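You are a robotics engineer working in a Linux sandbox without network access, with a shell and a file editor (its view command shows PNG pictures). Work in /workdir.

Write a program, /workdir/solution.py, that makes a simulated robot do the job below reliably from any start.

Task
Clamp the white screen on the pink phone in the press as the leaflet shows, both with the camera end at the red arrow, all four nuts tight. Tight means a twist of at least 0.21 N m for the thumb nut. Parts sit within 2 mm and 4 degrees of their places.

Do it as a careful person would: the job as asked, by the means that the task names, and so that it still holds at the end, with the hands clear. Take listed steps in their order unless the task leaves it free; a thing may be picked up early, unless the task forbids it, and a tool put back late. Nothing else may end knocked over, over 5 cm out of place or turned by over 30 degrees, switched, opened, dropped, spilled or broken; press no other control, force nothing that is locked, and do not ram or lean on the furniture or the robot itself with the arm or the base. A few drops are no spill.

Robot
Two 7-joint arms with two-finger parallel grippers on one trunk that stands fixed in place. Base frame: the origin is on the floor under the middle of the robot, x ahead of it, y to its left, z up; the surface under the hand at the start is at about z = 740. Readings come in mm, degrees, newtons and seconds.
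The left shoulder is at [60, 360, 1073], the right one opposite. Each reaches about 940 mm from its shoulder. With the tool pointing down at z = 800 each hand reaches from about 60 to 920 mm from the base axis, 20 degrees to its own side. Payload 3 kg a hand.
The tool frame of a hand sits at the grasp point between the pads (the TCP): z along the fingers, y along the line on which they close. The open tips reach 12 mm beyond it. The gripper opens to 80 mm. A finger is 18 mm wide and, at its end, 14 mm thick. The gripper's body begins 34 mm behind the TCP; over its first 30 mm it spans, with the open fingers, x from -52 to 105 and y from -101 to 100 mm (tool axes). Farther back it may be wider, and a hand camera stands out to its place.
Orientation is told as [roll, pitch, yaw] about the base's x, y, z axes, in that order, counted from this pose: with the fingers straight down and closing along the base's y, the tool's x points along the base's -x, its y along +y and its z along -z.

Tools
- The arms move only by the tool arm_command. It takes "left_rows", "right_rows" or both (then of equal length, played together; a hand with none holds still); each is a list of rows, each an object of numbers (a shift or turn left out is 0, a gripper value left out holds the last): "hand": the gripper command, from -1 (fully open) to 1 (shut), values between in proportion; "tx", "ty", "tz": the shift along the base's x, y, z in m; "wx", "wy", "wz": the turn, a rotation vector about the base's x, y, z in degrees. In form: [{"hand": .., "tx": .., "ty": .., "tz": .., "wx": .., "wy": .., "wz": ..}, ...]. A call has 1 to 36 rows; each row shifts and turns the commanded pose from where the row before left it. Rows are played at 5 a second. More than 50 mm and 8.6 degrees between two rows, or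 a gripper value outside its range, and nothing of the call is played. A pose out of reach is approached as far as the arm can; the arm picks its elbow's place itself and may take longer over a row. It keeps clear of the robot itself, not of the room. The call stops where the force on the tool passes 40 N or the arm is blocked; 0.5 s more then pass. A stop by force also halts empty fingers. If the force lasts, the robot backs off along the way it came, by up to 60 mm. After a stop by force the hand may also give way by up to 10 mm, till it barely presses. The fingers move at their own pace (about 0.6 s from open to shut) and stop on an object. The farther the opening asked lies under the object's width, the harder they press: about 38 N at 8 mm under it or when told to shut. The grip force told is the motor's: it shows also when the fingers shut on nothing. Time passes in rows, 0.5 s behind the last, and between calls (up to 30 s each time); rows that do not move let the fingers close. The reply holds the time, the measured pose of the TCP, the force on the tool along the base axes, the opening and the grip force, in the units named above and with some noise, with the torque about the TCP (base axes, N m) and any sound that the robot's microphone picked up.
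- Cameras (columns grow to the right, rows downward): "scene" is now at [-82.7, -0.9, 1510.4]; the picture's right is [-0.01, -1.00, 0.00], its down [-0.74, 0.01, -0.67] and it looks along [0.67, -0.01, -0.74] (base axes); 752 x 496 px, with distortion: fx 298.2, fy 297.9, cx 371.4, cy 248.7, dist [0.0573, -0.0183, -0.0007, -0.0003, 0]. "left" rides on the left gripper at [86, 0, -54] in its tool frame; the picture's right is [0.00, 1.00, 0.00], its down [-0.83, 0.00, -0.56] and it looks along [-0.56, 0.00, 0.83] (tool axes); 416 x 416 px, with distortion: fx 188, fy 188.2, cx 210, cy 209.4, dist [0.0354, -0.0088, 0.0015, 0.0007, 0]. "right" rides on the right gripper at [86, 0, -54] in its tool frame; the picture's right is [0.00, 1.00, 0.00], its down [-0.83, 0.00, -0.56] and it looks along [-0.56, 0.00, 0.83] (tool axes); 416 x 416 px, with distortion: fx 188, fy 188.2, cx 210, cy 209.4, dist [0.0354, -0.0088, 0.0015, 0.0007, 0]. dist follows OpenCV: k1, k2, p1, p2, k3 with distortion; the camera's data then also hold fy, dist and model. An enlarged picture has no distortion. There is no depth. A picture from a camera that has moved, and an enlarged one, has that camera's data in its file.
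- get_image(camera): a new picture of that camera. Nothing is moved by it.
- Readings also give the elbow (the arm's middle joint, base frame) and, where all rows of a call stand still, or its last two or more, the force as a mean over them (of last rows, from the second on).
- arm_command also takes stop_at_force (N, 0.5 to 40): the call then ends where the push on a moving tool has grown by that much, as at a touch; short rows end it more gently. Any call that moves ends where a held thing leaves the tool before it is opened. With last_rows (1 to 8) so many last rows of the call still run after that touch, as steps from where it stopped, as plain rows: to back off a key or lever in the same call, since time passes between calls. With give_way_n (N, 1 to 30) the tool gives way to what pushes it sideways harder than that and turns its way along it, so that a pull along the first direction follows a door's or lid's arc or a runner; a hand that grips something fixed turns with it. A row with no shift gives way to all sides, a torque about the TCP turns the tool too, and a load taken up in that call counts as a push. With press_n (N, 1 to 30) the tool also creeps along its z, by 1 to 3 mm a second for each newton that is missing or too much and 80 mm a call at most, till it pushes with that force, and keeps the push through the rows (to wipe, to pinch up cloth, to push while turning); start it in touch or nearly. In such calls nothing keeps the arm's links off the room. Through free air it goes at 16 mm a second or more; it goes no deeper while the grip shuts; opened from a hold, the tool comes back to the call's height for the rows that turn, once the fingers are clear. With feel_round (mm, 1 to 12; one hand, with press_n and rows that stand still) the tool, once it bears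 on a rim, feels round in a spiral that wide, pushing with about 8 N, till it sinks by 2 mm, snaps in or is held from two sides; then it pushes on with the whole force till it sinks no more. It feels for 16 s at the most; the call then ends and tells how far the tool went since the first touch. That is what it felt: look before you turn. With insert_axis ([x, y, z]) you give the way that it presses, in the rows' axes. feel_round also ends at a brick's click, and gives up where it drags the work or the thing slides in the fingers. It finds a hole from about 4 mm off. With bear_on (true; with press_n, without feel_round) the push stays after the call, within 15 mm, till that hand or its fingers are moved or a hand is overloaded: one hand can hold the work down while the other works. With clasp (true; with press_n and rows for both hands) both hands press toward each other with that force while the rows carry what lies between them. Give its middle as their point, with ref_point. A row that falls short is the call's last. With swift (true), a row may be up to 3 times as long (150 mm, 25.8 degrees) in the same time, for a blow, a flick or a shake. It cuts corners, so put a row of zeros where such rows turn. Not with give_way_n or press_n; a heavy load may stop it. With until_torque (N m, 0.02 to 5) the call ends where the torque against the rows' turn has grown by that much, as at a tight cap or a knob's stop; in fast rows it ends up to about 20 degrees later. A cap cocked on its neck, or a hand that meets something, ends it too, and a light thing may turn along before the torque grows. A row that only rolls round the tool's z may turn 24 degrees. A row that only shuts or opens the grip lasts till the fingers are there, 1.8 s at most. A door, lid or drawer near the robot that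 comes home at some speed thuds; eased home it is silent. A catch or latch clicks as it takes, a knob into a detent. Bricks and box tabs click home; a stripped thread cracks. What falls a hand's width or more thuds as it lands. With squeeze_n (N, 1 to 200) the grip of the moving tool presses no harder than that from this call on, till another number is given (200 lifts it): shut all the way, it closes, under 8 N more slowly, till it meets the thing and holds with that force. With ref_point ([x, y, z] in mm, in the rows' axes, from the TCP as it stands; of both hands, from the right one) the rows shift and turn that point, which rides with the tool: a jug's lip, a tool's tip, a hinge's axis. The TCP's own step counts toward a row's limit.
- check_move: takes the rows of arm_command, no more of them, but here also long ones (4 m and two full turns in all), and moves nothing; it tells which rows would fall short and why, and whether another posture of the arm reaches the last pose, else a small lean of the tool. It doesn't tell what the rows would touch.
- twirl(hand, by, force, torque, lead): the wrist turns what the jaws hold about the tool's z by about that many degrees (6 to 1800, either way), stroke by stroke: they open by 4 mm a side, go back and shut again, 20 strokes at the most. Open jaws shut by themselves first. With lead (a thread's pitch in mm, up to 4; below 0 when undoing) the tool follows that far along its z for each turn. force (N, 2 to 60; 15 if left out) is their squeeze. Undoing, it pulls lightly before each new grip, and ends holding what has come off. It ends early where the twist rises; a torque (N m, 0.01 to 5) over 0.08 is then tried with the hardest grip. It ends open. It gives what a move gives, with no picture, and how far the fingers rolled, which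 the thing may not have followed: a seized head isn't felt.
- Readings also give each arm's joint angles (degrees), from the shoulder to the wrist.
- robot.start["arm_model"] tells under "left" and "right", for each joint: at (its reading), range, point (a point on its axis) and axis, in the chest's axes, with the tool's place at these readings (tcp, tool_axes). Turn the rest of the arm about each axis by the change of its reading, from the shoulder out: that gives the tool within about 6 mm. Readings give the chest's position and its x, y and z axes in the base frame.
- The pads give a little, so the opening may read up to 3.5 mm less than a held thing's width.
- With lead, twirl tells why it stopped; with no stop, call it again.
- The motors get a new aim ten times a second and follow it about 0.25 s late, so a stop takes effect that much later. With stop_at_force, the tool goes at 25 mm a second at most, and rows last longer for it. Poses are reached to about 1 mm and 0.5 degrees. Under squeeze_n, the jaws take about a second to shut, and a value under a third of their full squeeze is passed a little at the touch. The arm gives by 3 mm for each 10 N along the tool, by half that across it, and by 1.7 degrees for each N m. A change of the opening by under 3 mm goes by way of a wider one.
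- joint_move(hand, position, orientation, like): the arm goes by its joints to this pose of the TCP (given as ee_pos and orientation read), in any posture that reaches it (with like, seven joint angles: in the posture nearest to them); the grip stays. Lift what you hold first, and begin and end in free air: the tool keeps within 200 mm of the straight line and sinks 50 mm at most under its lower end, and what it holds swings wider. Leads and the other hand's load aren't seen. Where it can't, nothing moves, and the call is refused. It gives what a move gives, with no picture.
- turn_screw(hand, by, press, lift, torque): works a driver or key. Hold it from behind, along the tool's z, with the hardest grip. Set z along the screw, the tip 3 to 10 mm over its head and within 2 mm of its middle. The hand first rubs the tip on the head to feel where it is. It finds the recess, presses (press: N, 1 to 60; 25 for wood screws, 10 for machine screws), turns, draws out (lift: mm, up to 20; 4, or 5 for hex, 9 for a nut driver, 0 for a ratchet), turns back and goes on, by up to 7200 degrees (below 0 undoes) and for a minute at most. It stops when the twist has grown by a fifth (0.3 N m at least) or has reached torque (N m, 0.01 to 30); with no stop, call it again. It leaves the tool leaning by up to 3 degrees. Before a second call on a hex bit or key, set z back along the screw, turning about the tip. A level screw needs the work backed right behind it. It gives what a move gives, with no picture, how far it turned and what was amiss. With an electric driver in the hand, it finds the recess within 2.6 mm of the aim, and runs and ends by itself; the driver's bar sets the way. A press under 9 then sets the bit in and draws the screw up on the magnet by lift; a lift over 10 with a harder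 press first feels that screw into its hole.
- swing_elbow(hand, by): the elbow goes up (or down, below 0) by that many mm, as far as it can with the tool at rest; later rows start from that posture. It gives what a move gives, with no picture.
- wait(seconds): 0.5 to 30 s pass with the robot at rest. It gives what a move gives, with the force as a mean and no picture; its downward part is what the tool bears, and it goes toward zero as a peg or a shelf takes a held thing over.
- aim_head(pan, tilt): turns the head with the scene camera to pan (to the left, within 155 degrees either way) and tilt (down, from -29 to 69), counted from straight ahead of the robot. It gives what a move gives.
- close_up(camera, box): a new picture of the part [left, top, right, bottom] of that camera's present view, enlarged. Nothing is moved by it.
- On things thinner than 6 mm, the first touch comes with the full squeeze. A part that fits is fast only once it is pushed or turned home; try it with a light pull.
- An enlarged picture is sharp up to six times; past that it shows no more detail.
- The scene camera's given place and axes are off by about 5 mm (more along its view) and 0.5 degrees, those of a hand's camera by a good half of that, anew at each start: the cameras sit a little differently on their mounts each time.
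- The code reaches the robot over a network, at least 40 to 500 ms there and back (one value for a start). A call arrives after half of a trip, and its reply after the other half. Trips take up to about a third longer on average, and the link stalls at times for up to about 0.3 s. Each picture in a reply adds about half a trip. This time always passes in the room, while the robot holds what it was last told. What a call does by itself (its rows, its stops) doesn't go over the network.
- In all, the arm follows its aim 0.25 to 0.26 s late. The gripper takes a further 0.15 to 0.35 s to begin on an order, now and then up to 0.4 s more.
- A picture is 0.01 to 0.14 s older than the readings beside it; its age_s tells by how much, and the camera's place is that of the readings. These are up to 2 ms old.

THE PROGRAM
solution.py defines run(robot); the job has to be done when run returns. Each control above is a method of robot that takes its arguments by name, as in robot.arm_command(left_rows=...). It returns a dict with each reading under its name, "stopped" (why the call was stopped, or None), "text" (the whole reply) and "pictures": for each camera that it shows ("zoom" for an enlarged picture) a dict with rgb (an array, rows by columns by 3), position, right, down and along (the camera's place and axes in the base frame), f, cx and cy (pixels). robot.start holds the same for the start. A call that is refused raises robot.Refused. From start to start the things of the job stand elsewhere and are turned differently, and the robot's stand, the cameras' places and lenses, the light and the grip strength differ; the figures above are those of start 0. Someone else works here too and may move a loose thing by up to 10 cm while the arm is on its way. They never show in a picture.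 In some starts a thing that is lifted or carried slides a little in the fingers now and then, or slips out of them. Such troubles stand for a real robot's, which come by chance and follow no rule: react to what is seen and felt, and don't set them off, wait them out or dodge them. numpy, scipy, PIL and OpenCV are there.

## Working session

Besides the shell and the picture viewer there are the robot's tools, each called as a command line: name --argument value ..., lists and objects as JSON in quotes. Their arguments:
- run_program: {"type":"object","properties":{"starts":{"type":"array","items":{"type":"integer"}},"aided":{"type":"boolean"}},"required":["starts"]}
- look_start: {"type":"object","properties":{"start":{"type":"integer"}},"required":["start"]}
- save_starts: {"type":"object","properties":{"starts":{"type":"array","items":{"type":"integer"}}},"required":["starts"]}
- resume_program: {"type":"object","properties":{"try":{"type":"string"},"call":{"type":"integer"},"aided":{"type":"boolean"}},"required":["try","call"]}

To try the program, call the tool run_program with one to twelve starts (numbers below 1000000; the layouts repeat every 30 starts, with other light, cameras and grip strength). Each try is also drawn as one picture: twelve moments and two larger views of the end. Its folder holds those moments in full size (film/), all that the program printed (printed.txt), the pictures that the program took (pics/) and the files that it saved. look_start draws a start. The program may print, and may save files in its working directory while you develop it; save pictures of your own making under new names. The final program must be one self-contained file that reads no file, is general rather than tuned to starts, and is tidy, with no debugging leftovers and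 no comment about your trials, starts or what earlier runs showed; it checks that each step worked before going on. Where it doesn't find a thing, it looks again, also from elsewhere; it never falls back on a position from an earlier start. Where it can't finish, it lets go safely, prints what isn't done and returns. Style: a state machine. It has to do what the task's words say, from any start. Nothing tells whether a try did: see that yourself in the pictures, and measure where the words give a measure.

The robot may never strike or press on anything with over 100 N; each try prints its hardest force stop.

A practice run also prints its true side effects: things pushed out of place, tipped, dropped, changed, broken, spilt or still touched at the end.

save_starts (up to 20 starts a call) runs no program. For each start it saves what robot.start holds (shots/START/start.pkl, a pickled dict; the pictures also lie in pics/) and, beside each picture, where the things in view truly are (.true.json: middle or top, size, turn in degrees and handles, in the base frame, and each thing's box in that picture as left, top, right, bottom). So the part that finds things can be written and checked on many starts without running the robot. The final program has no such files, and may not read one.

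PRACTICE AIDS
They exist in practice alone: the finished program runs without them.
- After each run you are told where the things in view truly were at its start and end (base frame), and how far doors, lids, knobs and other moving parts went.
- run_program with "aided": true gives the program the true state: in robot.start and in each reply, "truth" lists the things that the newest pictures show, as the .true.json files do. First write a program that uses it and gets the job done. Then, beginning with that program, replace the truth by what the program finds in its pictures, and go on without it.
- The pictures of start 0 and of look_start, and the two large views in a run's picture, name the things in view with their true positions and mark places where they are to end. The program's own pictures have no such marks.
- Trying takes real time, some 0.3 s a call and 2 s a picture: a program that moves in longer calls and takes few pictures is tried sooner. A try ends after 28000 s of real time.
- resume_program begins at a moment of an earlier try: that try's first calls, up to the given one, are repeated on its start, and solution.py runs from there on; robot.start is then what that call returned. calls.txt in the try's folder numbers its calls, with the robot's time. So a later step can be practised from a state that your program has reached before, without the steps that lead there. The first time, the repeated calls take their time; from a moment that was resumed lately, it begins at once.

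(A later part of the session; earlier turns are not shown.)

```bash
cd /workdir; sed -n 322,700p dev/p4_job.py
```

```text
class Planner:
    """Weighs the ways of moving one kind of part by reach and by the room round the gripper."""

    LEAST_ROOM = 1.5

    def __init__(self, bench, arms, name, grips=plain_grips):
        self.bench, self.arms, self.name, self.grips = bench, arms, name, grips
        self.slack = HANDLES[name].release_tilt
        self.floors = Cluster(bench.floors())
        self.walls = functools.cache(lambda part: Cluster(bench.walls(without=part)))
        self.pickings = functools.cache(self.find_pickings)

    def arm_cost(self, arm, tool):
        """What speaks against this pose for the arm, whatever stands round it."""
        if not arm.reaches(tool):
            return math.inf
        failed = sum(tool.gap_to(pose) < 15 and np.linalg.norm(tool.rotation_to(pose)) < 8 for pose in arm.failed_poses)
        return (angle_between(tool.R[:, 2], -Z) / 10 + ((arm.wrist_angle(tool) + 45) / 130) ** 4 + 2 * failed
                + max(0.0, arm.stretch(tool) - 745) / 20 + max(0.0, -arm.side * tool.p[1] - 120) / 50)

    def room_cost(self, tool, opening, part):
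        """What speaks against this pose for the things that stand round the gripper."""
        hand = gripper(opening).at(tool)
        below = hand.clearance(self.floors)
        beside = hand.clearance(self.walls(part)) if below > -0.5 else 0.0
        return max(0.0, 9 - beside) / 2 + max(0.0, 1.8 - below) if beside >= self.LEAST_ROOM else math.inf

    def pose_cost(self, arm, tool, opening, part=None):
        return self.arm_cost(arm, tool) + self.room_cost(tool, opening, part)

    def find_pickings(self, part, start):
        """The ways to take a part from a pose, cheapest first: cost, arm, grip and how it is then held."""
        ways, lying = [], Part(self.name, start)
        for doubt, tool in self.grips(lying):
            arms = [arm for arm in self.arms if arm.reaches(tool)]
            opening = opening_round(self.name, tool.inverse() * start)
            if arms and (cost := doubt + self.room_cost(tool, opening, part)) < math.inf:
                held = as_held(lying, tool)
                ways += [(cost + self.arm_cost(arm, tool) + 0.7 * arm.parked, arm, start.inverse() * tool, held)
                         for arm in arms]
        return sorted(ways, key=lambda way: way[0])

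    def placing(self, arm, held, goals, part, slack=0.0, limit=math.inf):
        """The cheapest of the goals for a part that is held so: its cost and the goal, or None."""
        goals = [goal for goal in goals if angle_between(goal.R[2] @ held.R.T, -Z) < max(TOPPLED_PITCHES) + slack]
        tools = [tool_for(self.name, held, goal, slack) for goal in goals]
        opening, best = opening_round(self.name, held), (limit, None)
        for cost, i in sorted((self.arm_cost(arm, tool), i) for i, tool in enumerate(tools)):
            if cost < best[0] and (cost := cost + self.room_cost(tools[i], opening, part)) < best[0]:
                best = (cost, goals[i])
        return best

    def seat_goals(self, seat):
        return [self.bench.press * seat.pose * likeness for likeness in likenesses(self.name)]

    def transfer(self, part, start, goals, slack=0.0):
        """The cheapest way to take a part from one pose to any of the goals."""
        best = Plan(math.inf, None, part, None)
        for cost, arm, grip, held in self.pickings(part, start):
            if cost < best.cost:
                onward, goal = self.placing(arm, held, goals, part, slack, best.cost - cost)
                if goal:
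                    best = Plan(cost + onward, arm, part, grip, rest=goal)
        return best

    def direct(self, parts, seats):
        """The first move of the cheapest way of sharing the parts out to the seats, or None.

        A move that the other ones would make harder comes before them.
        """
        table = [[dataclasses.replace(self.transfer(part, part.pose, self.seat_goals(seat)), seat=seat, rest=None)
                  for seat in seats] for part in parts]
        costs = np.minimum([[plan.cost for plan in row] for row in table], 100.0)
        plans = [table[i][j] for i, j in zip(*linear_sum_assignment(costs)) if table[i][j].cost < math.inf]

        def rank(plan):
            later = Planner(self.bench.after([other for other in plans if other is not plan]), self.arms, self.name)
            cost_later = later.transfer(plan.part, plan.part.pose, self.seat_goals(plan.seat)).cost
            return plan.cost - 3 * max(0.0, min(cost_later, 100.0) - plan.cost)

        return min(plans, key=rank, default=None)

    def by_way_of(self, part, rests, goals, slack):
        """A move to one of the rests from which a second move leads on to one of the goals, or None."""
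        firsts = [self.transfer(part, part.pose, [rest], self.slack) for rest in rests]
        firsts = sorted((plan for plan in firsts if plan.cost < math.inf), key=lambda plan: plan.cost)
        both = (dataclasses.replace(plan, cost=plan.cost + self.transfer(part, plan.rest, goals, slack).cost)
                for plan in firsts)
        feasible = itertools.islice((plan for plan in both if plan.cost < math.inf), 12)
        return min(feasible, key=lambda plan: plan.cost, default=None)

    def best_plan(self, parts, seats):
        """The next move: to a seat, else to a rest from which the fewest further moves are needed; or None."""
        upright = [part for part in parts if not part.toppled]
        if upright and (plan := self.direct(upright, seats)):
            return plan
        seated = [goal for seat in seats for goal in self.seat_goals(seat)]
        for tilt, part in itertools.product((0, 90, 180), parts):
            goals, slack = (self.bench.rests(part, tilt - 90), self.slack) if tilt else (seated, 0.0)
            if plan := self.by_way_of(part, self.bench.rests(part, tilt), goals, slack):
                return plan
        rescuer = Planner(self.bench, self.arms, self.name, rescue_grips)
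        plans = [rescuer.transfer(part, part.pose, self.bench.rests(part), self.slack)
                 for part in (upright if self.name in SMALL_PARTS else parts)]
        return min((plan for plan in plans if plan.cost < math.inf), key=lambda plan: plan.cost, default=None)


# --------------------------------------------------------------------------- the job

THREAD_PITCH = 1.25
NUT_LEAD_IN = 6.0
NUT_GRIP_HEIGHT = 16.5
CARRY_STEP = 25.0
STROKE = 280.0
SNUG_TORQUE = 0.13
TIGHT_TORQUE = 0.23
AMPLE_TORQUE = 0.33


class State(enum.Enum):
    FIND_PRESS = enum.auto()
    CALIBRATE = enum.auto()
    FIND_TRAY = enum.auto()
    FIND_LEAFLET = enum.auto()
    SURVEY = enum.auto()
    LOOK_NEARBY = enum.auto()
    SEARCH = enum.auto()
    CHOOSE = enum.auto()
    APPROACH = enum.auto()
    GRASP = enum.auto()
    CARRY = enum.auto()
    INSERT = enum.auto()
    PUT_DOWN = enum.auto()
    RETURN_TO_NUT = enum.auto()
    RUN_NUT_DOWN = enum.auto()
    CHECK_SEAT = enum.auto()
    TIGHTEN = enum.auto()
    RECOVER = enum.auto()
    FINISH = enum.auto()
    END = enum.auto()


class Job:
    """The state machine: each state is the method of its name, and returns the next state."""

    MOST_SETBACKS = 30
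    MOST_SETBACKS_IN_A_ROW = 8
    MOST_STATES_IN_A_ROW = 110
    MOST_ROUNDS = 6
    HANDLING = (State.CHOOSE, State.APPROACH, State.GRASP, State.CARRY, State.INSERT, State.PUT_DOWN,
                State.CHECK_SEAT, State.RETURN_TO_NUT, State.RUN_NUT_DOWN)

    def __init__(self, robot):
        self.link = Link(robot)
        self.arms = [Arm(self.link, "left"), Arm(self.link, "right")]
        self.scene = SceneCamera(self.link)
        self.bench = Bench()
        self.plan = None
        self.held = None
        self.goal = None
        self.insertions = 0
        self.twists = {self.bench.steps[-1][i]: [] for i in (0, 2, 1, 3)}
        self.ghosts = []
        self.setbacks = []
        self.failed_in = None

    def run(self):
        state, history = State.FIND_PRESS, []
        while state is not State.END:
            history.append(self.progress)
            if state is State.CHOOSE and history.count(self.progress) > self.MOST_STATES_IN_A_ROW:
                state = State.FINISH
            try:
                state = getattr(self, state.name.lower())()
            except (Setback, *FIT_ERRORS) as setback:
                print(f"Setback in {state.name}: {setback}")
                self.setbacks += [self.progress] * (3 if state is State.SEARCH else 1)
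                self.failed_in = state
                state = State.END if state is State.FINISH else State.RECOVER

    @property
    def progress(self):
        return len(self.bench.filled) + len(self.twists) - len(self.slack_nuts())

    # Looking over the bench

    def find_press(self):
        self.take_turn(None)
        ahead = Pose((620, -30, ROUGH_TABLE_Z + PRESS_THICKNESS))
        for view in self.scene.views_of(square_round(ahead, 280, 340)):
            self.bench.press = find_press(view, ahead.p, 380, SOCKETS)
            if self.bench.press:
                return State.CALIBRATE
        raise Setback("the press is not in sight")

    def calibrate(self):
        bench, poses = self.bench, [self.bench.press]
        for arm in reversed(self.arms):
            self.take_turn(arm)
            poses.append(calibrate_camera(arm, poses[-1]))
        if poses[1].gap_to(poses[2]) > 1.5 or abs(poses[1].p[2] - poses[2].p[2]) > 2:
            raise Setback("the two hands do not see the press at one place")
        self.scene.correct(poses[0], poses[2])
        bench.press = poses[2].at_height((poses[1].p[2] + poses[2].p[2]) / 2)
        return State.FIND_TRAY

    def find_tray(self):
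        bench = self.bench
        self.take_turn(None)
        beside = Pose(bench.press * (470, 0, -PRESS_THICKNESS))
        views = self.scene.views_of(square_round(beside.moved(Z * TRAY_HEIGHT), *TRAY_HALF_SIZE, margin=90))
        bench.tray = next(filter(None, (find_tray(view, beside.p) for view in views)), None)
        return State.FIND_LEAFLET

    def find_leaflet(self):
        bench = self.bench
        self.take_turn(None)
        for view in self.scene.views_of(bench.press.p + np.array([(80, 360, 0), (80, -360, 0), (330, 0, 270)])):
            bench.leaflet = find_leaflet(view, bench.press)
            if bench.leaflet:
                return State.SURVEY
        raise Setback("the leaflet is not in sight")

    def survey(self):
        """Finds the press and the loose parts with the scene camera."""
        bench = self.bench
        self.take_turn(None)
        for view in self.scene.views_of(square_round(Pose(bench.press.p - 75 * X), 250, 345)):
            press = find_press(view, bench.press.p, 200, bench.empty_sockets())
            if press:
                break
        else:
            raise Setback("the press is not in sight")
        if press.gap_to(bench.press) > 6 or abs(wrap(press.yaw - bench.press.yaw)) > 3:
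            bench.press = press
        bench.loose = [part for part in bench.loose if is_in_place(view, part)]
        heights = bench.support_heights if bench.homes else bench.support_heights[:1]
        self.add_loose_parts(view, heights)
        bench.blocked.clear()
        if not bench.homes:
            bench.homes = [Part(part.name, part.pose) for part in bench.loose]
        return State.CHOOSE

    def add_loose_parts(self, view, heights):
        """Looks for the parts that are neither fitted nor known."""
        bench = self.bench
        known = bench.fitted() + bench.loose
        slabs = [name for name in FACES if bench.unknown(name)]
        parts = []
        for z in heights if slabs else ():
            parts += find_slabs(view, (bench.press.p - 60 * X) * (1, 1, 0) + z * Z, 440, slabs, bench.may_hold_parts)
        if any(bench.unknown(name) for name in SMALL_PARTS):
            small = [part for part in known if part.name in SMALL_PARTS]
            parts += find_small_parts(view, bench.table_z, bench.may_hold_parts, small, fallen=bool(bench.homes))
        for part in sorted(parts, key=lambda part: -part.quality):
            others = bench.loose + [other for other in known + self.ghosts if other.name == part.name]
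            if bench.unknown(part.name) and all(part.gap_to(other) > 18 for other in others):
                bench.loose.append(part)

    def look_nearby(self):
        """Looks for the part that was being moved round the place where it was last known."""
        part = self.plan.part
        if part in self.bench.loose:
            self.bench.loose.remove(part)
        if self.look_for(part.name, part.middle):
            return State.CHOOSE
        self.ghosts.append(Part(part.name, part.pose))
        return State.SURVEY

    def search(self):
        """Looks for a missing part with the hands' cameras, over the press and all round it."""
        bench = self.bench
        name = bench.open_seats()[0].name
        for x, y in ((0, 0), (-170, 0), (-160, 200), (0, 200), (-160, -200), (0, -200), (-290, 90), (-290, -90)):
            if self.look_for(name, bench.press.p + (x, y, 0)):
                return State.CHOOSE
        self.ghosts.clear()
        raise Setback(f"no {name} is in sight")

    def look_for(self, name, place):
        """Looks at a place from two sides; tells whether a part of this name has turned up there."""
        bench = self.bench
        planner = Planner(bench, self.arms, name)
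        sights = [(planner.pose_cost(arm, tool, 80) + arm.parked + tool.gap_to(Pose(place)) / 30, arm, tool)
                  for arm, yaw, back in itertools.product(self.arms, range(0, 360, 30), (0, 60))
                  for tool in [arm.within_reach(tool_pose(place[0] - back, place[1], bench.table_z + 165, yaw))]]
        sights.sort(key=lambda sight: sight[0])
        _, arm, first = sights[0]
        second = next(tool for _, other, tool in sights
                      if other is arm and np.linalg.norm(first.rotation_to(tool)) > 75)
        self.take_turn(arm)
        arm.set_opening(80)
        seats = [(bench.press * seat.pose).moved(Z * rise) for seat in bench.open_seats() for rise in (0, 8)]

        def locate(tools, field, guesses):
            views = []
            for tool in tools:
                arm.travel(tool, tool.p[2])
                views.append(arm.look(field(tool), bench.solids() + bench.bulks()))
            trace(f'look_for {name} {place.round()}')
            known = bench.loose + bench.fitted()
            return locate_part(views, name, place, bench.perch_heights, guesses, known, bench.may_hold_parts)

        found = locate((first, second),
                       lambda tool: square_round(Pose(place, tool.R).at_height(bench.table_z), 135, 150), seats)
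        if found:
            trace('found ' + name, found.pose, found.quality)
            found = locate((second, first), lambda _: box_round(found.pose, found.shape, 15), [found.pose]) or found
            trace('found2 ' + name, found.pose, found.quality)
            bench.loose.append(found)
        return found is not None

    def take_turn(self, arm):
        """Parks every arm but this one."""
        for other in self.arms:
            if other is not arm:
                other.park(self.bench.safe_z)

    def measure_press(self, arm, hidden_by=()):
        """Measures the press afresh from where the hand is; tells whether it was found."""
        bench = self.bench
        shape = press_shape(bench.empty_sockets())
        view = arm.look(box_round(bench.press, shape, 10), bench.solids() + list(hidden_by))
        pose, quality = fit_pose([view], shape, bench.press, on_table(6, 2))
        trace('press', bench.press.inverse() * pose, quality)
        if quality > 0.55:
            bench.press = pose
        return quality > 0.55

    # Taking a part

    def choose(self):
        bench = self.bench
        seats = bench.open_seats()
        if not seats:
            return State.TIGHTEN
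        parts = [part for part in bench.loose if part.name == seats[0].name]
        if not parts:
            return State.SEARCH
        for part in parts:
            if seat := bench.seat_of(part):
                bench.loose.remove(part)
                if part.name == "thumb nut":
                    self.plan = Plan(0.0, self.arm_for_nut(seat), part, None, seat)
                    return State.RETURN_TO_NUT
                bench.filled[seat] = seat.pose
                return State.CHOOSE
        self.plan = Planner(bench, self.arms, seats[0].name).best_plan(parts, seats)
        if not self.plan:
            self.plan = Plan(math.inf, None, parts[0], None)
            raise Setback(f"no hand has room and reach to take the {seats[0].name} to its seat")
        self.insertions = 0
        return State.APPROACH

    def approach(self):
        """Goes over the part, and measures it from there and from just above it."""
        bench, plan = self.bench, self.plan
        arm, part = plan.arm, plan.part
        self.take_turn(arm)
        arm.set_opening(plan.opening)
        arm.travel((part.pose * plan.grip).at_height(bench.safe_z), bench.safe_z)
        others, views = bench.solids(without=part) + bench.bulks(), []
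        for margin, doubt in ((22, 10), (6, 2)):
            if views and arm.lower((part.pose * plan.grip).at_height(part.heights.max() + FINGER_TIP + 12)):
                raise Setback(f"the hand met something above the {part.name}")
            views.append(arm.look(box_round(part.pose, part.shape, margin), others))
            seen = measure_part(views, part, bench.support_heights, doubt)
            trace(('high ', 'low ')[len(views) - 1] + part.name, seen.pose, seen.quality)
            if seen.quality < 0.55:
                raise Setback(f"the {part.name} is not where it was")
            if part.name in ("phone", "screen") and camera_end_sign(views[0], seen) < 0:
                seen.pose = seen.pose * HALF_TURN
            poses = [seen.pose * likeness for likeness in likenesses(part.name)]
            surprises = [np.linalg.norm(part.pose.rotation_to(pose)) for pose in poses]
            part.pose = poses[np.argmin(surprises)]
            tool = part.pose * plan.grip
            cost = Planner(bench, self.arms, part.name).pose_cost(arm, tool, plan.opening, part)
            if min(surprises) > 30 or cost == math.inf:
```

```bash
cd /workdir; cat dev/p3_arm.py
```

```text
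# --------------------------------------------------------------------------- the arms

class Setback(Exception):
    """A step did not work out, and the work has to be looked at afresh."""


# What a fit may raise on a picture that shows nothing of use.
FIT_ERRORS = (ValueError, IndexError, cv2.error)


def tool_pose(x, y, z, yaw, lean=(0, 0, 0)):
    """The tool pointing down, turned by yaw and then leant by a rotation vector."""
    return Pose((x, y, z), turn(lean) @ turn(Z * yaw) @ TOOL_DOWN)


def yaw_and_lean(tool):
    (xx, yx, zx), (xy, yy, zy), (_, _, zz) = tool.R.tolist()
    level = max(math.hypot(zx, zy), 1e-9)
    lean = np.array([zy, -zx, 0.0]) * (math.degrees(math.atan2(level, -zz)) / level)
    return math.degrees(math.atan2(-xy - yx, yy - xx)), lean


class Link:
    """The robot, with its newest readings."""

    def __init__(self, robot):
        self.robot = robot
        self.readings = dict(robot.start)

    def call(self, control, **arguments):
        try:
            reply = getattr(self.robot, control)(**arguments)
        except self.robot.Refused as refusal:
            raise Setback(f"{control} was refused: {refusal}") from refusal
        self.readings.update(reply)
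        return reply

    def close_up(self, camera, lens, points):
        """An enlarged picture of that part of a camera's view which holds these points."""
        pixels = lens.project(points)
        low, high = pixels.min(axis=0), pixels.max(axis=0)
        half = lens.size / 2 * np.clip(((high - low) / lens.size).max(), 0.17, 0.995)
        middle = np.clip((low + high) / 2, half, lens.size - half)
        box = [int(value) for value in (*(middle - half), *(middle + half))]
        return self.call("close_up", camera=camera, box=box)["pictures"]["zoom"]


class SceneCamera:
    """The camera in the head."""

    AIMS = (None, (0, 48), (-12, 56), (12, 42))

    def __init__(self, link):
        self.link = link
        self.lens = View(link.robot.start["pictures"]["scene"])
        self.correction = Pose()

    def views_of(self, points):
        """Views of these points: with the head as it is, then turned other ways."""
        for aim in self.AIMS:
            if aim:
                self.link.call("aim_head", pan=aim[0], tilt=aim[1])
                self.lens = View(self.link.call("get_image", camera="scene")["pictures"]["scene"])
            view = View(self.link.close_up("scene", self.lens, points))
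            view.pose = view.pose * self.correction
            yield view

    def correct(self, seen, true):
        """Takes out the camera's error, given where it saw a thing and where that truly is."""
        camera = self.lens.pose
        self.correction = camera.inverse() * true * seen.inverse() * camera * self.correction


class Arm:
    """One arm with its gripper and its camera."""

    STILL = {"tx": 0.0}
    TURN_STEP = 8.0
    ROLL_STEP = 23.5
    REACH = 795.0
    WRIST_RANGE = (-192.0, 102.0)
    EASY_JOINTS = [9.0, 3.0, 5.0, 125.0, 0.0, 51.0, 15.0]

    def __init__(self, link, name):
        self.link, self.name = link, name
        self.side = 1 if name == "left" else -1
        self.shoulder = np.array([60.0, 360.0 * self.side])
        self.lens = View(link.robot.start["pictures"][name])
        self.mount = MOUNT
        self.grey = None
        self.parked = False
        self.failed_poses = []

    def reading(self, what):
        return self.link.readings[f"{self.name}_{what}"]

    @property
    def pose(self):
        rotation = Rotation.from_euler("xyz", self.reading("orientation"), degrees=True)
        return Pose(self.reading("ee_pos"), rotation.as_matrix() @ TOOL_DOWN)

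    @property
    def opening(self):
        return self.reading("width")

    def bearing(self, tool):
        offset = tool.p[:2] - self.shoulder
        return math.degrees(math.atan2(offset[1], offset[0]))

    def wrist_angle(self, tool):
        """About what the last joint reads with the tool at this pose."""
        return wrap(self.side * (yaw_and_lean(tool)[0] - self.bearing(tool)) + 45) - 45

    def stretch(self, tool):
        return float(np.linalg.norm((tool * (0, 0, -200))[:2] - self.shoulder))

    def reaches(self, tool):
        low, high = self.WRIST_RANGE
        return low < self.wrist_angle(tool) < high and 250 < self.stretch(tool) < self.REACH

    def within_reach(self, tool):
        """The pose, drawn towards the shoulder if it is too far out."""
        shortfall = max(0.0, self.stretch(tool) - self.REACH + 15)
        return tool.moved(shortfall * unit(np.append(self.shoulder - tool.p[:2], 0)))

    def rows_between(self, start, goal, step):
        """A straight line that begins and ends gently, turning the way round that the wrist can follow."""
        yaws = [self.bearing(tool) + self.side * self.wrist_angle(tool) for tool in (start, goal)]
        leans = [yaw_and_lean(tool)[1] for tool in (start, goal)]
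        angle = abs(yaws[1] - yaws[0]) + np.linalg.norm(leans[1] - leans[0])
        count = max(1, math.ceil(np.linalg.norm(goal.p - start.p) / step), math.ceil(angle / self.TURN_STEP))
        paces = np.ones(count) if count < 3 else np.array([1, 2, *[3] * (count - 2), 2, 1])
        way = [tool_pose(*(start.p + s * (goal.p - start.p)), yaws[0] + s * (yaws[1] - yaws[0]),
                         leans[0] + s * (leans[1] - leans[0])) for s in [0, *np.cumsum(paces) / paces.sum()]]
        return [dict(zip(("tx", "ty", "tz", "wx", "wy", "wz"),
                         map(float, (*(b.p - a.p) / 1000, *a.rotation_to(b)))))
                for a, b in zip(way, way[1:])]

    def play(self, rows, **options):
        """Plays the rows; tells why they were stopped, or None."""
        self.parked = False
        expected = self.pose.p
        for first in range(0, len(rows), 36):
            if np.linalg.norm(self.pose.p - expected) > 10:
                return "a row fell short"
            batch = rows[first:first + 36]
            stopped = self.link.call("arm_command", **{f"{self.name}_rows": batch}, **options)["stopped"]
            if stopped:
                return stopped
            expected = expected + [1000 * sum(row.get(axis, 0) for row in batch) for axis in ("tx", "ty", "tz")]
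        return None

    def move(self, *goals, step=40.0, **options):
        poses = [self.pose, *goals]
        rows = [row for a, b in zip(poses, poses[1:]) for row in self.rows_between(a, b, step)]
        return self.play(rows + [self.STILL], **options)

    def travel(self, goal, height, step=40.0):
        """Goes to the goal by way of a safe height."""
        for _ in range(2):
            way = [pose.at_height(height) for pose in (self.pose, goal) if pose.p[2] < height - 3]
            stopped = self.move(*way, goal, step=step)
            if stopped:
                break
            if np.linalg.norm(self.pose.p - goal.p) < 8 and np.linalg.norm(self.pose.rotation_to(goal)) < 4:
                return
        if not stopped:
            self.failed_poses.append(goal)
        raise Setback(f"the {self.name} hand did not get where it was sent ({stopped or 'out of reach'})")

    def lower(self, goal, guarded=20.0):
        """Goes down to the goal, feeling for a touch on the last stretch; tells why it stopped short."""
        if self.pose.p[2] > goal.p[2] + guarded + 5:
            stopped = self.move(goal.moved(Z * guarded), step=20.0)
            if stopped:
                return stopped
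        return self.settle(goal)

    def settle(self, goal):
        """Feels its way to a nearby goal, making up for any miss; tells why it stopped short."""
        for _ in range(3):
            stopped = self.move(goal, step=5.0, stop_at_force=7)
            if stopped or np.linalg.norm(self.pose.p - goal.p) < 1.3:
                break
        return stopped

    def rise(self, height, step=15.0):
        """Goes straight up."""
        if self.pose.p[2] < height - 1:
            stopped = self.move(self.pose.at_height(height), step=step)
            if stopped:
                raise Setback(f"the {self.name} hand was stopped on its way up ({stopped})")

    def set_opening(self, opening):
        self.play([{"hand": float(np.clip(1 - opening / 40, -1, 1))}] + [self.STILL] * 2)

    def shut(self, squeeze=200):
        return self.play([{"hand": 1.0}] + [self.STILL] * 2, squeeze_n=squeeze)

    def held_width(self):
        """The width of what the fingers are shut on, or 0."""
        if self.reading("grasp_force") < 5:
            self.play([self.STILL] * 4)
        return self.opening + 1 if self.reading("grasp_force") >= 5 and self.opening > 2 else 0.0

    def grips(self, width):
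        return abs(self.held_width() - width) < 4

    def feel_into(self, force, reach):
        """Presses down, feeling round for the way in."""
        self.play([self.STILL] * 10, press_n=force, feel_round=reach, insert_axis=[0, 0, -1])

    def screw(self, angle, step, sinking=0.0, **options):
        """Turns the upright tool clockwise, as seen from above, by so many degrees a row."""
        count = max(1, math.ceil(abs(angle) / step))
        return self.play([{"wz": -angle / count, "tz": -sinking / count / 1000}] * count + [self.STILL], **options)

    def wind_up(self, angle):
        """Turns the upright tool back, if the wrist has no room to screw on by this angle."""
        low, high = self.WRIST_RANGE
        wrist = self.wrist_angle(self.pose)
        room = wrist - low if self.side > 0 else high - wrist
        if room < angle + 5:
            self.screw(room - angle - 6, self.ROLL_STEP)

    def park(self, height):
        """Goes aside, out of the other arm's way and out of the scene camera's sight of the work."""
        if not self.parked:
            rest = tool_pose(450, 460 * self.side, 1020, 0)
            self.travel(rest, height)
            self.link.call("joint_move", hand=self.name, position=rest.p.tolist(), orientation=[0, 0, 0],
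                           like=self.EASY_JOINTS)
            self.parked = True

    def look(self, points, hidden_by=()):
        """A view of these points from the hand's camera."""
        self.lens.pose = self.pose * self.mount
        picture = self.link.close_up(self.name, self.lens, points)
        own = [solid.at(self.pose) for solid in fingers(round(self.opening)) + PALM]
        return View(picture, self.pose * self.mount, own + list(hidden_by), self.grey)


def box_round(pose, shape, margin):
    """The corners of a box that holds a shape with a margin round it."""
    spare = np.array([margin, margin, 1.0])
    return pose * np.array(list(itertools.product(*zip(shape.low - spare, shape.high + spare))))


def square_round(pose, half_x, half_y, margin=0.0):
    return pose * np.array([(x, y, 0) for x, y in rectangle(half_x + margin, half_y + margin)])


# Yaw, pitch, height and forward offset of the tool over the press.
CALIBRATION_SIGHTS = ((0, 0, 115, 44), (0, 22, 105, 86), (-60, -14, 125, 13), (-140, 0, 115, 44))


def calibrate_camera(arm, press):
    """Finds how the hand's camera sits on its mount, from several sights of the empty press.

    Returns the pose of the press, which is measured along with it.
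    """
    views, tools, seen = [], [], []
    for yaw, pitch, height, offset in CALIBRATION_SIGHTS:
        facing = Pose.level(*press.p, yaw * arm.side)
        tool = arm.within_reach(facing * tool_pose(offset, 0, height, 0, Y * pitch))
        arm.travel(tool, press.p[2] + 115)
        views.append(arm.look(square_round(press, 80, 45, margin=8 if views else 22)))
        tools.append(arm.pose)
        fits = [fit_pose(views[-1:], press_shape(SOCKETS), press.moved(Z * rise), on_table(20, 4),
                         freedoms((0, 0, 4), (1, 1, 0))) for rise in (0, 6, -6, 12, -12)]
        seen.append(max(fits, key=lambda fit: fit[1])[0])
        press = Pose.level(*seen[0].p, seen[0].yaw)
    shape = press_shape(SOCKETS, outline=False)
    probes = [EdgeProbe(view, shape, pose, 0.8).find() for view, pose in zip(views, seen)]

    def unpack(values):
        return MOUNT * Pose(values[:3], turn(values[3:6])), press.moved(values[6:9], Z * values[9])

    def residuals(values):
        mount, pose = unpack(values)
        errors = [probe.errors(pose, tool * mount) for probe, tool in zip(probes, tools)]
        return np.concatenate(errors + [values[:6] * (0.05, 0.05, 0.05, 0.3, 0.3, 0.3)])

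    values = np.zeros(10)
    for scale in (1.0, 0.2, 0.15):
        values = least_squares(residuals, values, loss="soft_l1", f_scale=scale).x
        mount, pose = unpack(values)
        for view, tool in zip(views, tools):
            view.pose = tool * mount
        probes = [EdgeProbe(view, shape, pose, 0.8).find() for view in views]
    errors = np.abs(residuals(values))
    trace(f'calib {arm.name} {values.round(2)} {len(errors)} {np.median(errors):.3f}', pose)
    if len(errors) < 300 or np.median(errors) > 0.3:
        raise Setback(f"the {arm.name} camera could not be calibrated on the press")
    arm.mount, arm.grey = mount, np.median([view.grey for view in views], axis=0)
    return pose
```

```bash
cd /workdir; grep -n feel_round runs/039_start28/calls.txt | cut -c1-200; sed -n 1,5p runs/039_start28/calls.txt | cut -c1-200
```

```text
1 3.0 s arm_command
2 3.9 s joint_move
3 6.3 s arm_command
4 7.2 s joint_move
5 7.3 s close_up
```

```bash
cd /workdir; awk '{printf "%s:%s:%s  ", $1,$2,substr($4,1,5)}' runs/039_start28/calls.txt | fold -w 4000 | tail -n 2 | cut -c1-4200; echo; ls runs/039_start28/pics | grep png | tr '\n' ' ' | sed 's/_zoom.png//g'; cat dev/sheet.py
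```

```text
1.0:arm_c  246:471.1:close  247:471.4:close  248:472.6:arm_c  249:474.4:arm_c  250:475.4:arm_c  251:477.6:arm_c  252:480.2:arm_c  253:481.8:arm_c  254:484.4:arm_c  255:484.5:close  256:484.8:close  257:486.3:arm_c  258:489.9:arm_c  259:490.0:close  260:492.3:arm_c  261:494.5:arm_c  262:494.6:close  263:497.1:arm_c  264:498.1:arm_c  265:499.9:arm_c  266:503.1:arm_c  267:506.6:arm_c  268:506.7:close  269:507.0:close  270:508.2:arm_c  271:510.2:arm_c  272:511.2:arm_c  273:512.2:arm_c  274:514.6:arm_c  275:517.2:arm_c  276:519.2:arm_c  277:521.8:arm_c  278:521.9:close  279:522.1:close  280:525.0:arm_c  281:528.6:arm_c  282:528.7:close  283:530.9:arm_c  284:533.1:arm_c  285:533.2:close  286:535.8:arm_c  287:536.8:arm_c  288:538.4:arm_c  289:541.8:arm_c  290:545.6:arm_c  291:545.7:close  292:546.0:close  293:547.1:arm_c  294:549.1:arm_c  295:550.0:arm_c  296:555.3:arm_c  297:556.6:arm_c  298:557.6:arm_c  299:560.2:arm_c  300:562.2:arm_c  301:565.9:arm_c  302:567.5:arm_c  303:570.7:arm_c  304:573.1:arm_c  305:576.3:arm_c  306:577.9:arm_c  307:581.1:arm_c  308:583.1:arm_c  309:586.2:arm_c  310:587.9:arm_c  311:591.0:arm_c  312:592.8:arm_c  313:596.0:arm_c  314:597.6:arm_c  315:600.8:arm_c  316:602.8:arm_c  317:606.0:arm_c  318:607.4:arm_c  319:610.6:arm_c  320:612.6:arm_c  321:615.8:arm_c  322:617.2:arm_c  323:620.4:arm_c  324:622.3:arm_c  325:625.5:arm_c  326:627.1:arm_c  327:630.3:arm_c  328:632.3:arm_c  329:635.5:arm_c  330:637.1:arm_c  331:637.1:close  332:639.2:arm_c  333:641.0:arm_c  334:646.0:arm_c  335:646.1:close  336:648.4:arm_c  337:650.6:arm_c  338:650.7:close  339:653.1:arm_c  340:654.1:arm_c  341:655.7:arm_c  342:659.1:arm_c  343:662.3:arm_c  344:662.4:close  345:662.6:close  346:663.8:arm_c  347:665.6:arm_c  348:666.6:arm_c  349:670.2:arm_c  350:671.8:arm_c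  351:672.8:arm_c  352:675.4:arm_c  353:677.4:arm_c  354:680.6:arm_c  355:682.0:arm_c  356:685.2:arm_c  357:687.4:arm_c  358:690.6:arm_c  359:692.8:arm_c  360:696.0:arm_c  361:698.0:arm_c  362:701.2:arm_c  363:702.6:arm_c  364:705.8:arm_c  365:707.8:arm_c  366:711.0:arm_c  367:712.6:arm_c  368:715.8:arm_c  369:717.8:arm_c  370:721.0:arm_c  371:722.3:arm_c  372:725.5:arm_c  373:727.3:arm_c  374:730.5:arm_c  375:731.9:arm_c  376:735.1:arm_c  377:737.3:arm_c  378:740.5:arm_c  379:741.9:arm_c  380:745.1:arm_c  381:747.2:arm_c  382:750.4:arm_c  383:752.0:arm_c  384:752.1:close  385:754.1:arm_c  386:758.3:arm_c  387:760.2:joint  388:761.8:arm_c  389:765.6:arm_c  390:765.7:close  391:768.0:arm_c  392:770.0:arm_c  393:770.0:close  394:772.7:arm_c  395:774.3:arm_c  396:777.7:arm_c  397:780.7:arm_c  398:780.7:close  399:781.0:close  400:782.2:arm_c  401:784.1:arm_c  402:785.1:arm_c  403:786.1:arm_c  404:799.6:arm_c  405:801.2:arm_c  406:802.4:arm_c  407:803.8:arm_c  408:806.7:arm_c  409:808.3:arm_c  410:810.5:arm_c  411:812.5:arm_c  412:817.9:arm_c  413:818.0:close  414:821.7:arm_c  415:821.7:close  416:837.6:arm_c  417:837.7:close  418:841.3:arm_c  419:841.4:close  420:874.9:arm_c  421:879.1:arm_c  422:879.2:close  423:880.8:arm_c  424:882.8:arm_c  425:882.9:close  426:885.3:arm_c  427:887.3:arm_c  428:887.4:close  429:890.0:arm_c  430:891.4:arm_c  431:894.8:arm_c  432:897.5:arm_c  433:897.6:close  434:897.8:close  435:899.0:arm_c  436:901.0:arm_c  437:902.0:arm_c  438:907.1:arm_c  439:909.0:arm_c  440:910.0:arm_c  441:911.4:arm_c  442:913.4:arm_c  443:916.6:arm_c  444:918.2:arm_c  445:921.4:arm_c  446:923.2:arm_c  447:927.1:arm_c  448:929.5:arm_c  449:932.7:arm_c  450:934.9:arm_c  451:938.1:arm_c  452:940.3:arm_c  453:943.5:arm_c  454:945.3:arm_c  455:948.5:arm_c  456:949.9:arm_c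  457:953.1:arm_c  458:955.1:arm_c  459:958.3:arm_c  460:959.9:arm_c  461:963.0:arm_c  462:965.2:arm_c  463:968.4:arm_c  464:970.2:arm_c  465:973.5:arm_c  466:975.3:arm_c  467:978.5:arm_c  468:980.1:arm_c  469:983.3:arm_c  470:985.1:arm_c  471:988.3:arm_c  472:989.9:arm_c  473:993.1:arm_c  474:995.1:arm_c  475:996.2:arm_c  476:997.6:arm_c  477:997.7:close  478:999.7:arm_c  479:1001.8:arm_c  480:1006.4
:arm_c  481:1006.5:close  482:1010.2:arm_c  483:1010.2:close  484:1023.0:arm_c  485:1023.0:close  486:1026.7:arm_c  487:1026.8:close  488:1060.4:arm_c  489:1063.0:arm_c  490:1063.1:close  491:1064.8:arm_c  492:1067.8:arm_c  493:1067.9:close  494:1071.6:arm_c  495:1071.7:close  496:1082.6:arm_c  497:1082.7:close  498:1086.3:arm_c  499:1086.4:close  500:1117.6:arm_c  501:1118.6:arm_c  502:1118.7:close  503:1122.4:arm_c  504:1122.4:close  505:1133.9:arm_c  506:1134.0:close  507:1137.6:arm_c  508:1137.7:close  509:1168.9:arm_c  510:1169.9:arm_c  511:1170.0:close  512:1173.6:arm_c  513:1173.7:close  514:1187.5:arm_c  515:1187.6:close  516:1191.2:arm_c  517:1191.3:close  518:1224.5:arm_c  519:1228.0:arm_c  520:1228.0:close  521:1230.0:arm_c  522:1233.8:arm_c  523:1233.9:close  524:1237.5:arm_c  525:1237.6:close  526:1249.1:arm_c  527:1249.2:close  528:1252.8:arm_c  529:1252.9:close  530:1284.1:arm_c  531:1285.1:arm_c  532:1285.2:close  533:1288.8:arm_c  534:1288.9:close  535:1301.4:arm_c  536:1301.5:close  537:1305.1:arm_c  538:1305.2:close  539:1336.4:arm_c  540:1337.4:arm_c  541:1337.5:close  542:1341.1:arm_c  543:1341.2:close  544:1353.8:arm_c  545:1353.9:close  546:1357.5:arm_c  547:1357.6:close  548:1388.8:arm_c  549:1389.8:arm_c  550:1389.9:close  551:1393.5:arm_c  552:1393.6:close  553:1409.3:arm_c  554:1409.4:close  555:1413.0:arm_c  556:1413.1:close  557:1447.3:arm_c  558:1448.2:joint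  

000_left.png 000_right.png 000_scene.png 006 009 011 014 017 023 025 028 031 035 036 037 041 045 053 054 063 064 068 072 081 082 090 091 095 099 105 106 115 116 122 125 129 136 137 147 148 151 155 161 162 171 172 176 180 186 187 195 196 200 204 209 210 220 221 227 231 237 238 245 246 249 254 260 261 270 271 274 278 285 286 294 295 299 302 308 309 319 320 323 326 333 334 376 380 383 389 390 432 438 441 446 447 462 464 467 469 472 476 479 484 485 530 534 536 538 540 544 547 549 551 553 557 559 561 563 566 568 571 573 576 579 581 583 586 589 591 593 595 599 601 603 605 608 610 613 615 import cv2,glob,numpy as np,sys
fs=sorted(glob.glob(f'/workdir/runs/{sys.argv[1]}/pics/*zoom*.png'),key=lambda f:int(f.split('/')[-1].split('_')[0]))
a,b,w,s=map(int,sys.argv[2:6]); print(len(fs)); fs=fs[a:b]
ims=[cv2.resize(cv2.imread(f),(s,s),interpolation=cv2.INTER_AREA) for f in fs]
for i,(f,im) in enumerate(zip(fs,ims)): cv2.putText(im,f"{a+i}:{f.split('/')[-1].split('_')[0]}",(3,14),0,.5,(0,0,255),2)
while len(ims)%w: ims.append(ims[0]*0)
cv2.imwrite('/tmp/m.png',np.vstack([np.hstack(ims[i:i+w]) for i in range(0,len(ims),w)]))
```

View /workdir/runs/039_start28/film.png

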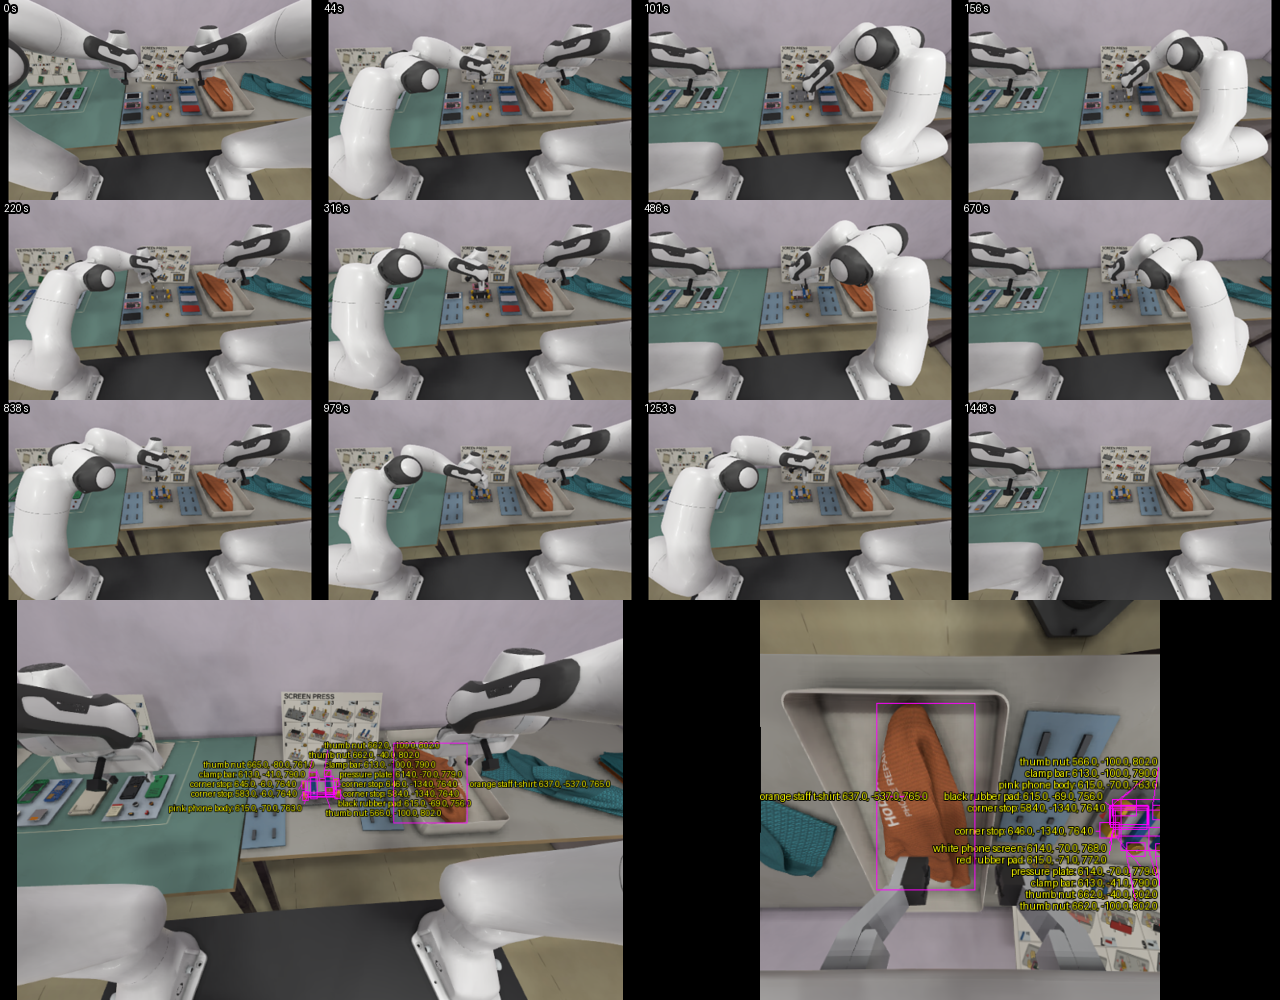

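```bash
cd /workdir; python3 - <<'E'
import cv2,numpy as np
ims=[cv2.resize(cv2.imread(f'runs/039_start28/pics/{n}_zoom.png'),(400,400),interpolation=cv2.INTER_AREA) for n in (438,441,446,447,462,464,467,469,389)]
cv2.imwrite('/tmp/m.png',np.vstack([np.hstack(ims[i:i+3]) for i in (0,3,6)]))
E
cat dev/dbg.py; cat dev/build.py
```

```text
import pickle as _pk
_shots=[]
_call=Link.call
def _logged(self,control,**a):
    r=_call(self,control,**a)
    h=a.get('hand') or a.get('camera') or ('left' if 'left_rows' in a else 'right')
    R=self.readings
    if h=='scene':
        if control in('close_up','get_image'): _shots.append(dict(hand=h,pic=r['pictures']['zoom' if control=='close_up' else h]))
        return r
    if control=='close_up':
        _shots.append(dict(hand=h,pic=r['pictures']['zoom'],pos=R[h+'_ee_pos'],ori=R[h+'_orientation'],width=R[h+'_width'],t=R['t']))
        print(f'  [shot {len(_shots)-1}]')
    else:
        o={k:v for k,v in a.items() if not k.endswith('_rows') and k not in('hand','like','position','orientation')}
        extra=[l for l in r['text'].split('\n') if l and (not l.startswith(('left','right','chest','head','t:','stop')) or 'short' in l)]
        print('  ',control[:5],h[0],o or '',R['t'],R[h+'_ee_pos'],R[h+'_orientation'],'F',R[h+'_force'],'Tz',R[h+'_ft_torque'][2],'w',R[h+'_width'],R[h+'_grasp_force'],'j7',R[h+'_joint angles'][6],(r['stopped'] or '').split('; the comm')[0].replace('stopped in ',''),extra or '')
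    return r
Link.call=_logged
def dump(): pass
def ps(p): 
    return f"{p.p.round(1)} yaw {p.yaw:.1f} tilt {p.tilt:.1f}"

np.set_printoptions(suppress=True)
_linit=Link.__init__
def _init(self,robot):
    pics=robot.start.get('pictures') or {}
    if not all(c in pics for c in ('left','right','scene')):
        robot.start['pictures']={c:robot.get_image(camera=c)['pictures'][c] for c in ('left','right','scene')}
    _linit(self,robot)
Link.__init__=_init

import time as _time
_t0=_time.time()
def trace(tag,pose=None,q=None):
    print('#',tag,ps(pose) if pose else '', '' if q is None else f'q{q:.2f}')
def _wrap(name):
    f=getattr(Job,name)
    def g(self):
        print(f'== {name} [{_time.time()-_t0:.0f}s real, {_time.process_time():.0f} cpu]')
        r=f(self)
        if name=='choose' and self.plan and r is State.APPROACH:
            p=self.plan; t=p.part.pose*p.grip; print('# plan',p.arm.name,p.part.name,p.part.pose.p.round(),'cost',round(p.cost,2),'wrist',round(p.arm.wrist_angle(t)),'lean',yaw_and_lean(t)[1].round(),'seat',p.seat and p.seat.pose.p,'rest',p.rest and p.rest.p)
        if name=='survey': print('# loose',[(p.name[:6],p.pose.p.round().tolist(),round(p.pose.yaw),round(p.pose.tilt),round(p.quality,2)) for p in self.bench.loose],'leaflet',ps(self.bench.leaflet))
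        return r
    setattr(Job,name,g)
for _s in State:
    if _s is not State.END: _wrap(_s.name.lower())
def run(robot):
    job=Job(robot)
    try: job.run()
    finally:
        dump(); print('setbacks',len(job.setbacks)); print('.'*10+'\n'+(' '*99+'\n')*25)
import sys,os,re
d='/workdir/dev/'
src=''.join(open(d+f).read() for f in ['p1_geometry.py','p2_vision.py','p3_arm.py','p4_job.py'])
open(d+'sol.py','w').write(src+'\n\ndef trace(*a):\n    pass\n')
if len(sys.argv)==1: src=re.sub(r'(?m)^ +trace\(.*\n','',src)
for f in sys.argv[1:]: src+='\n\n'+open(d+f).read()
open('/workdir/solution.py','w').write(src)
```

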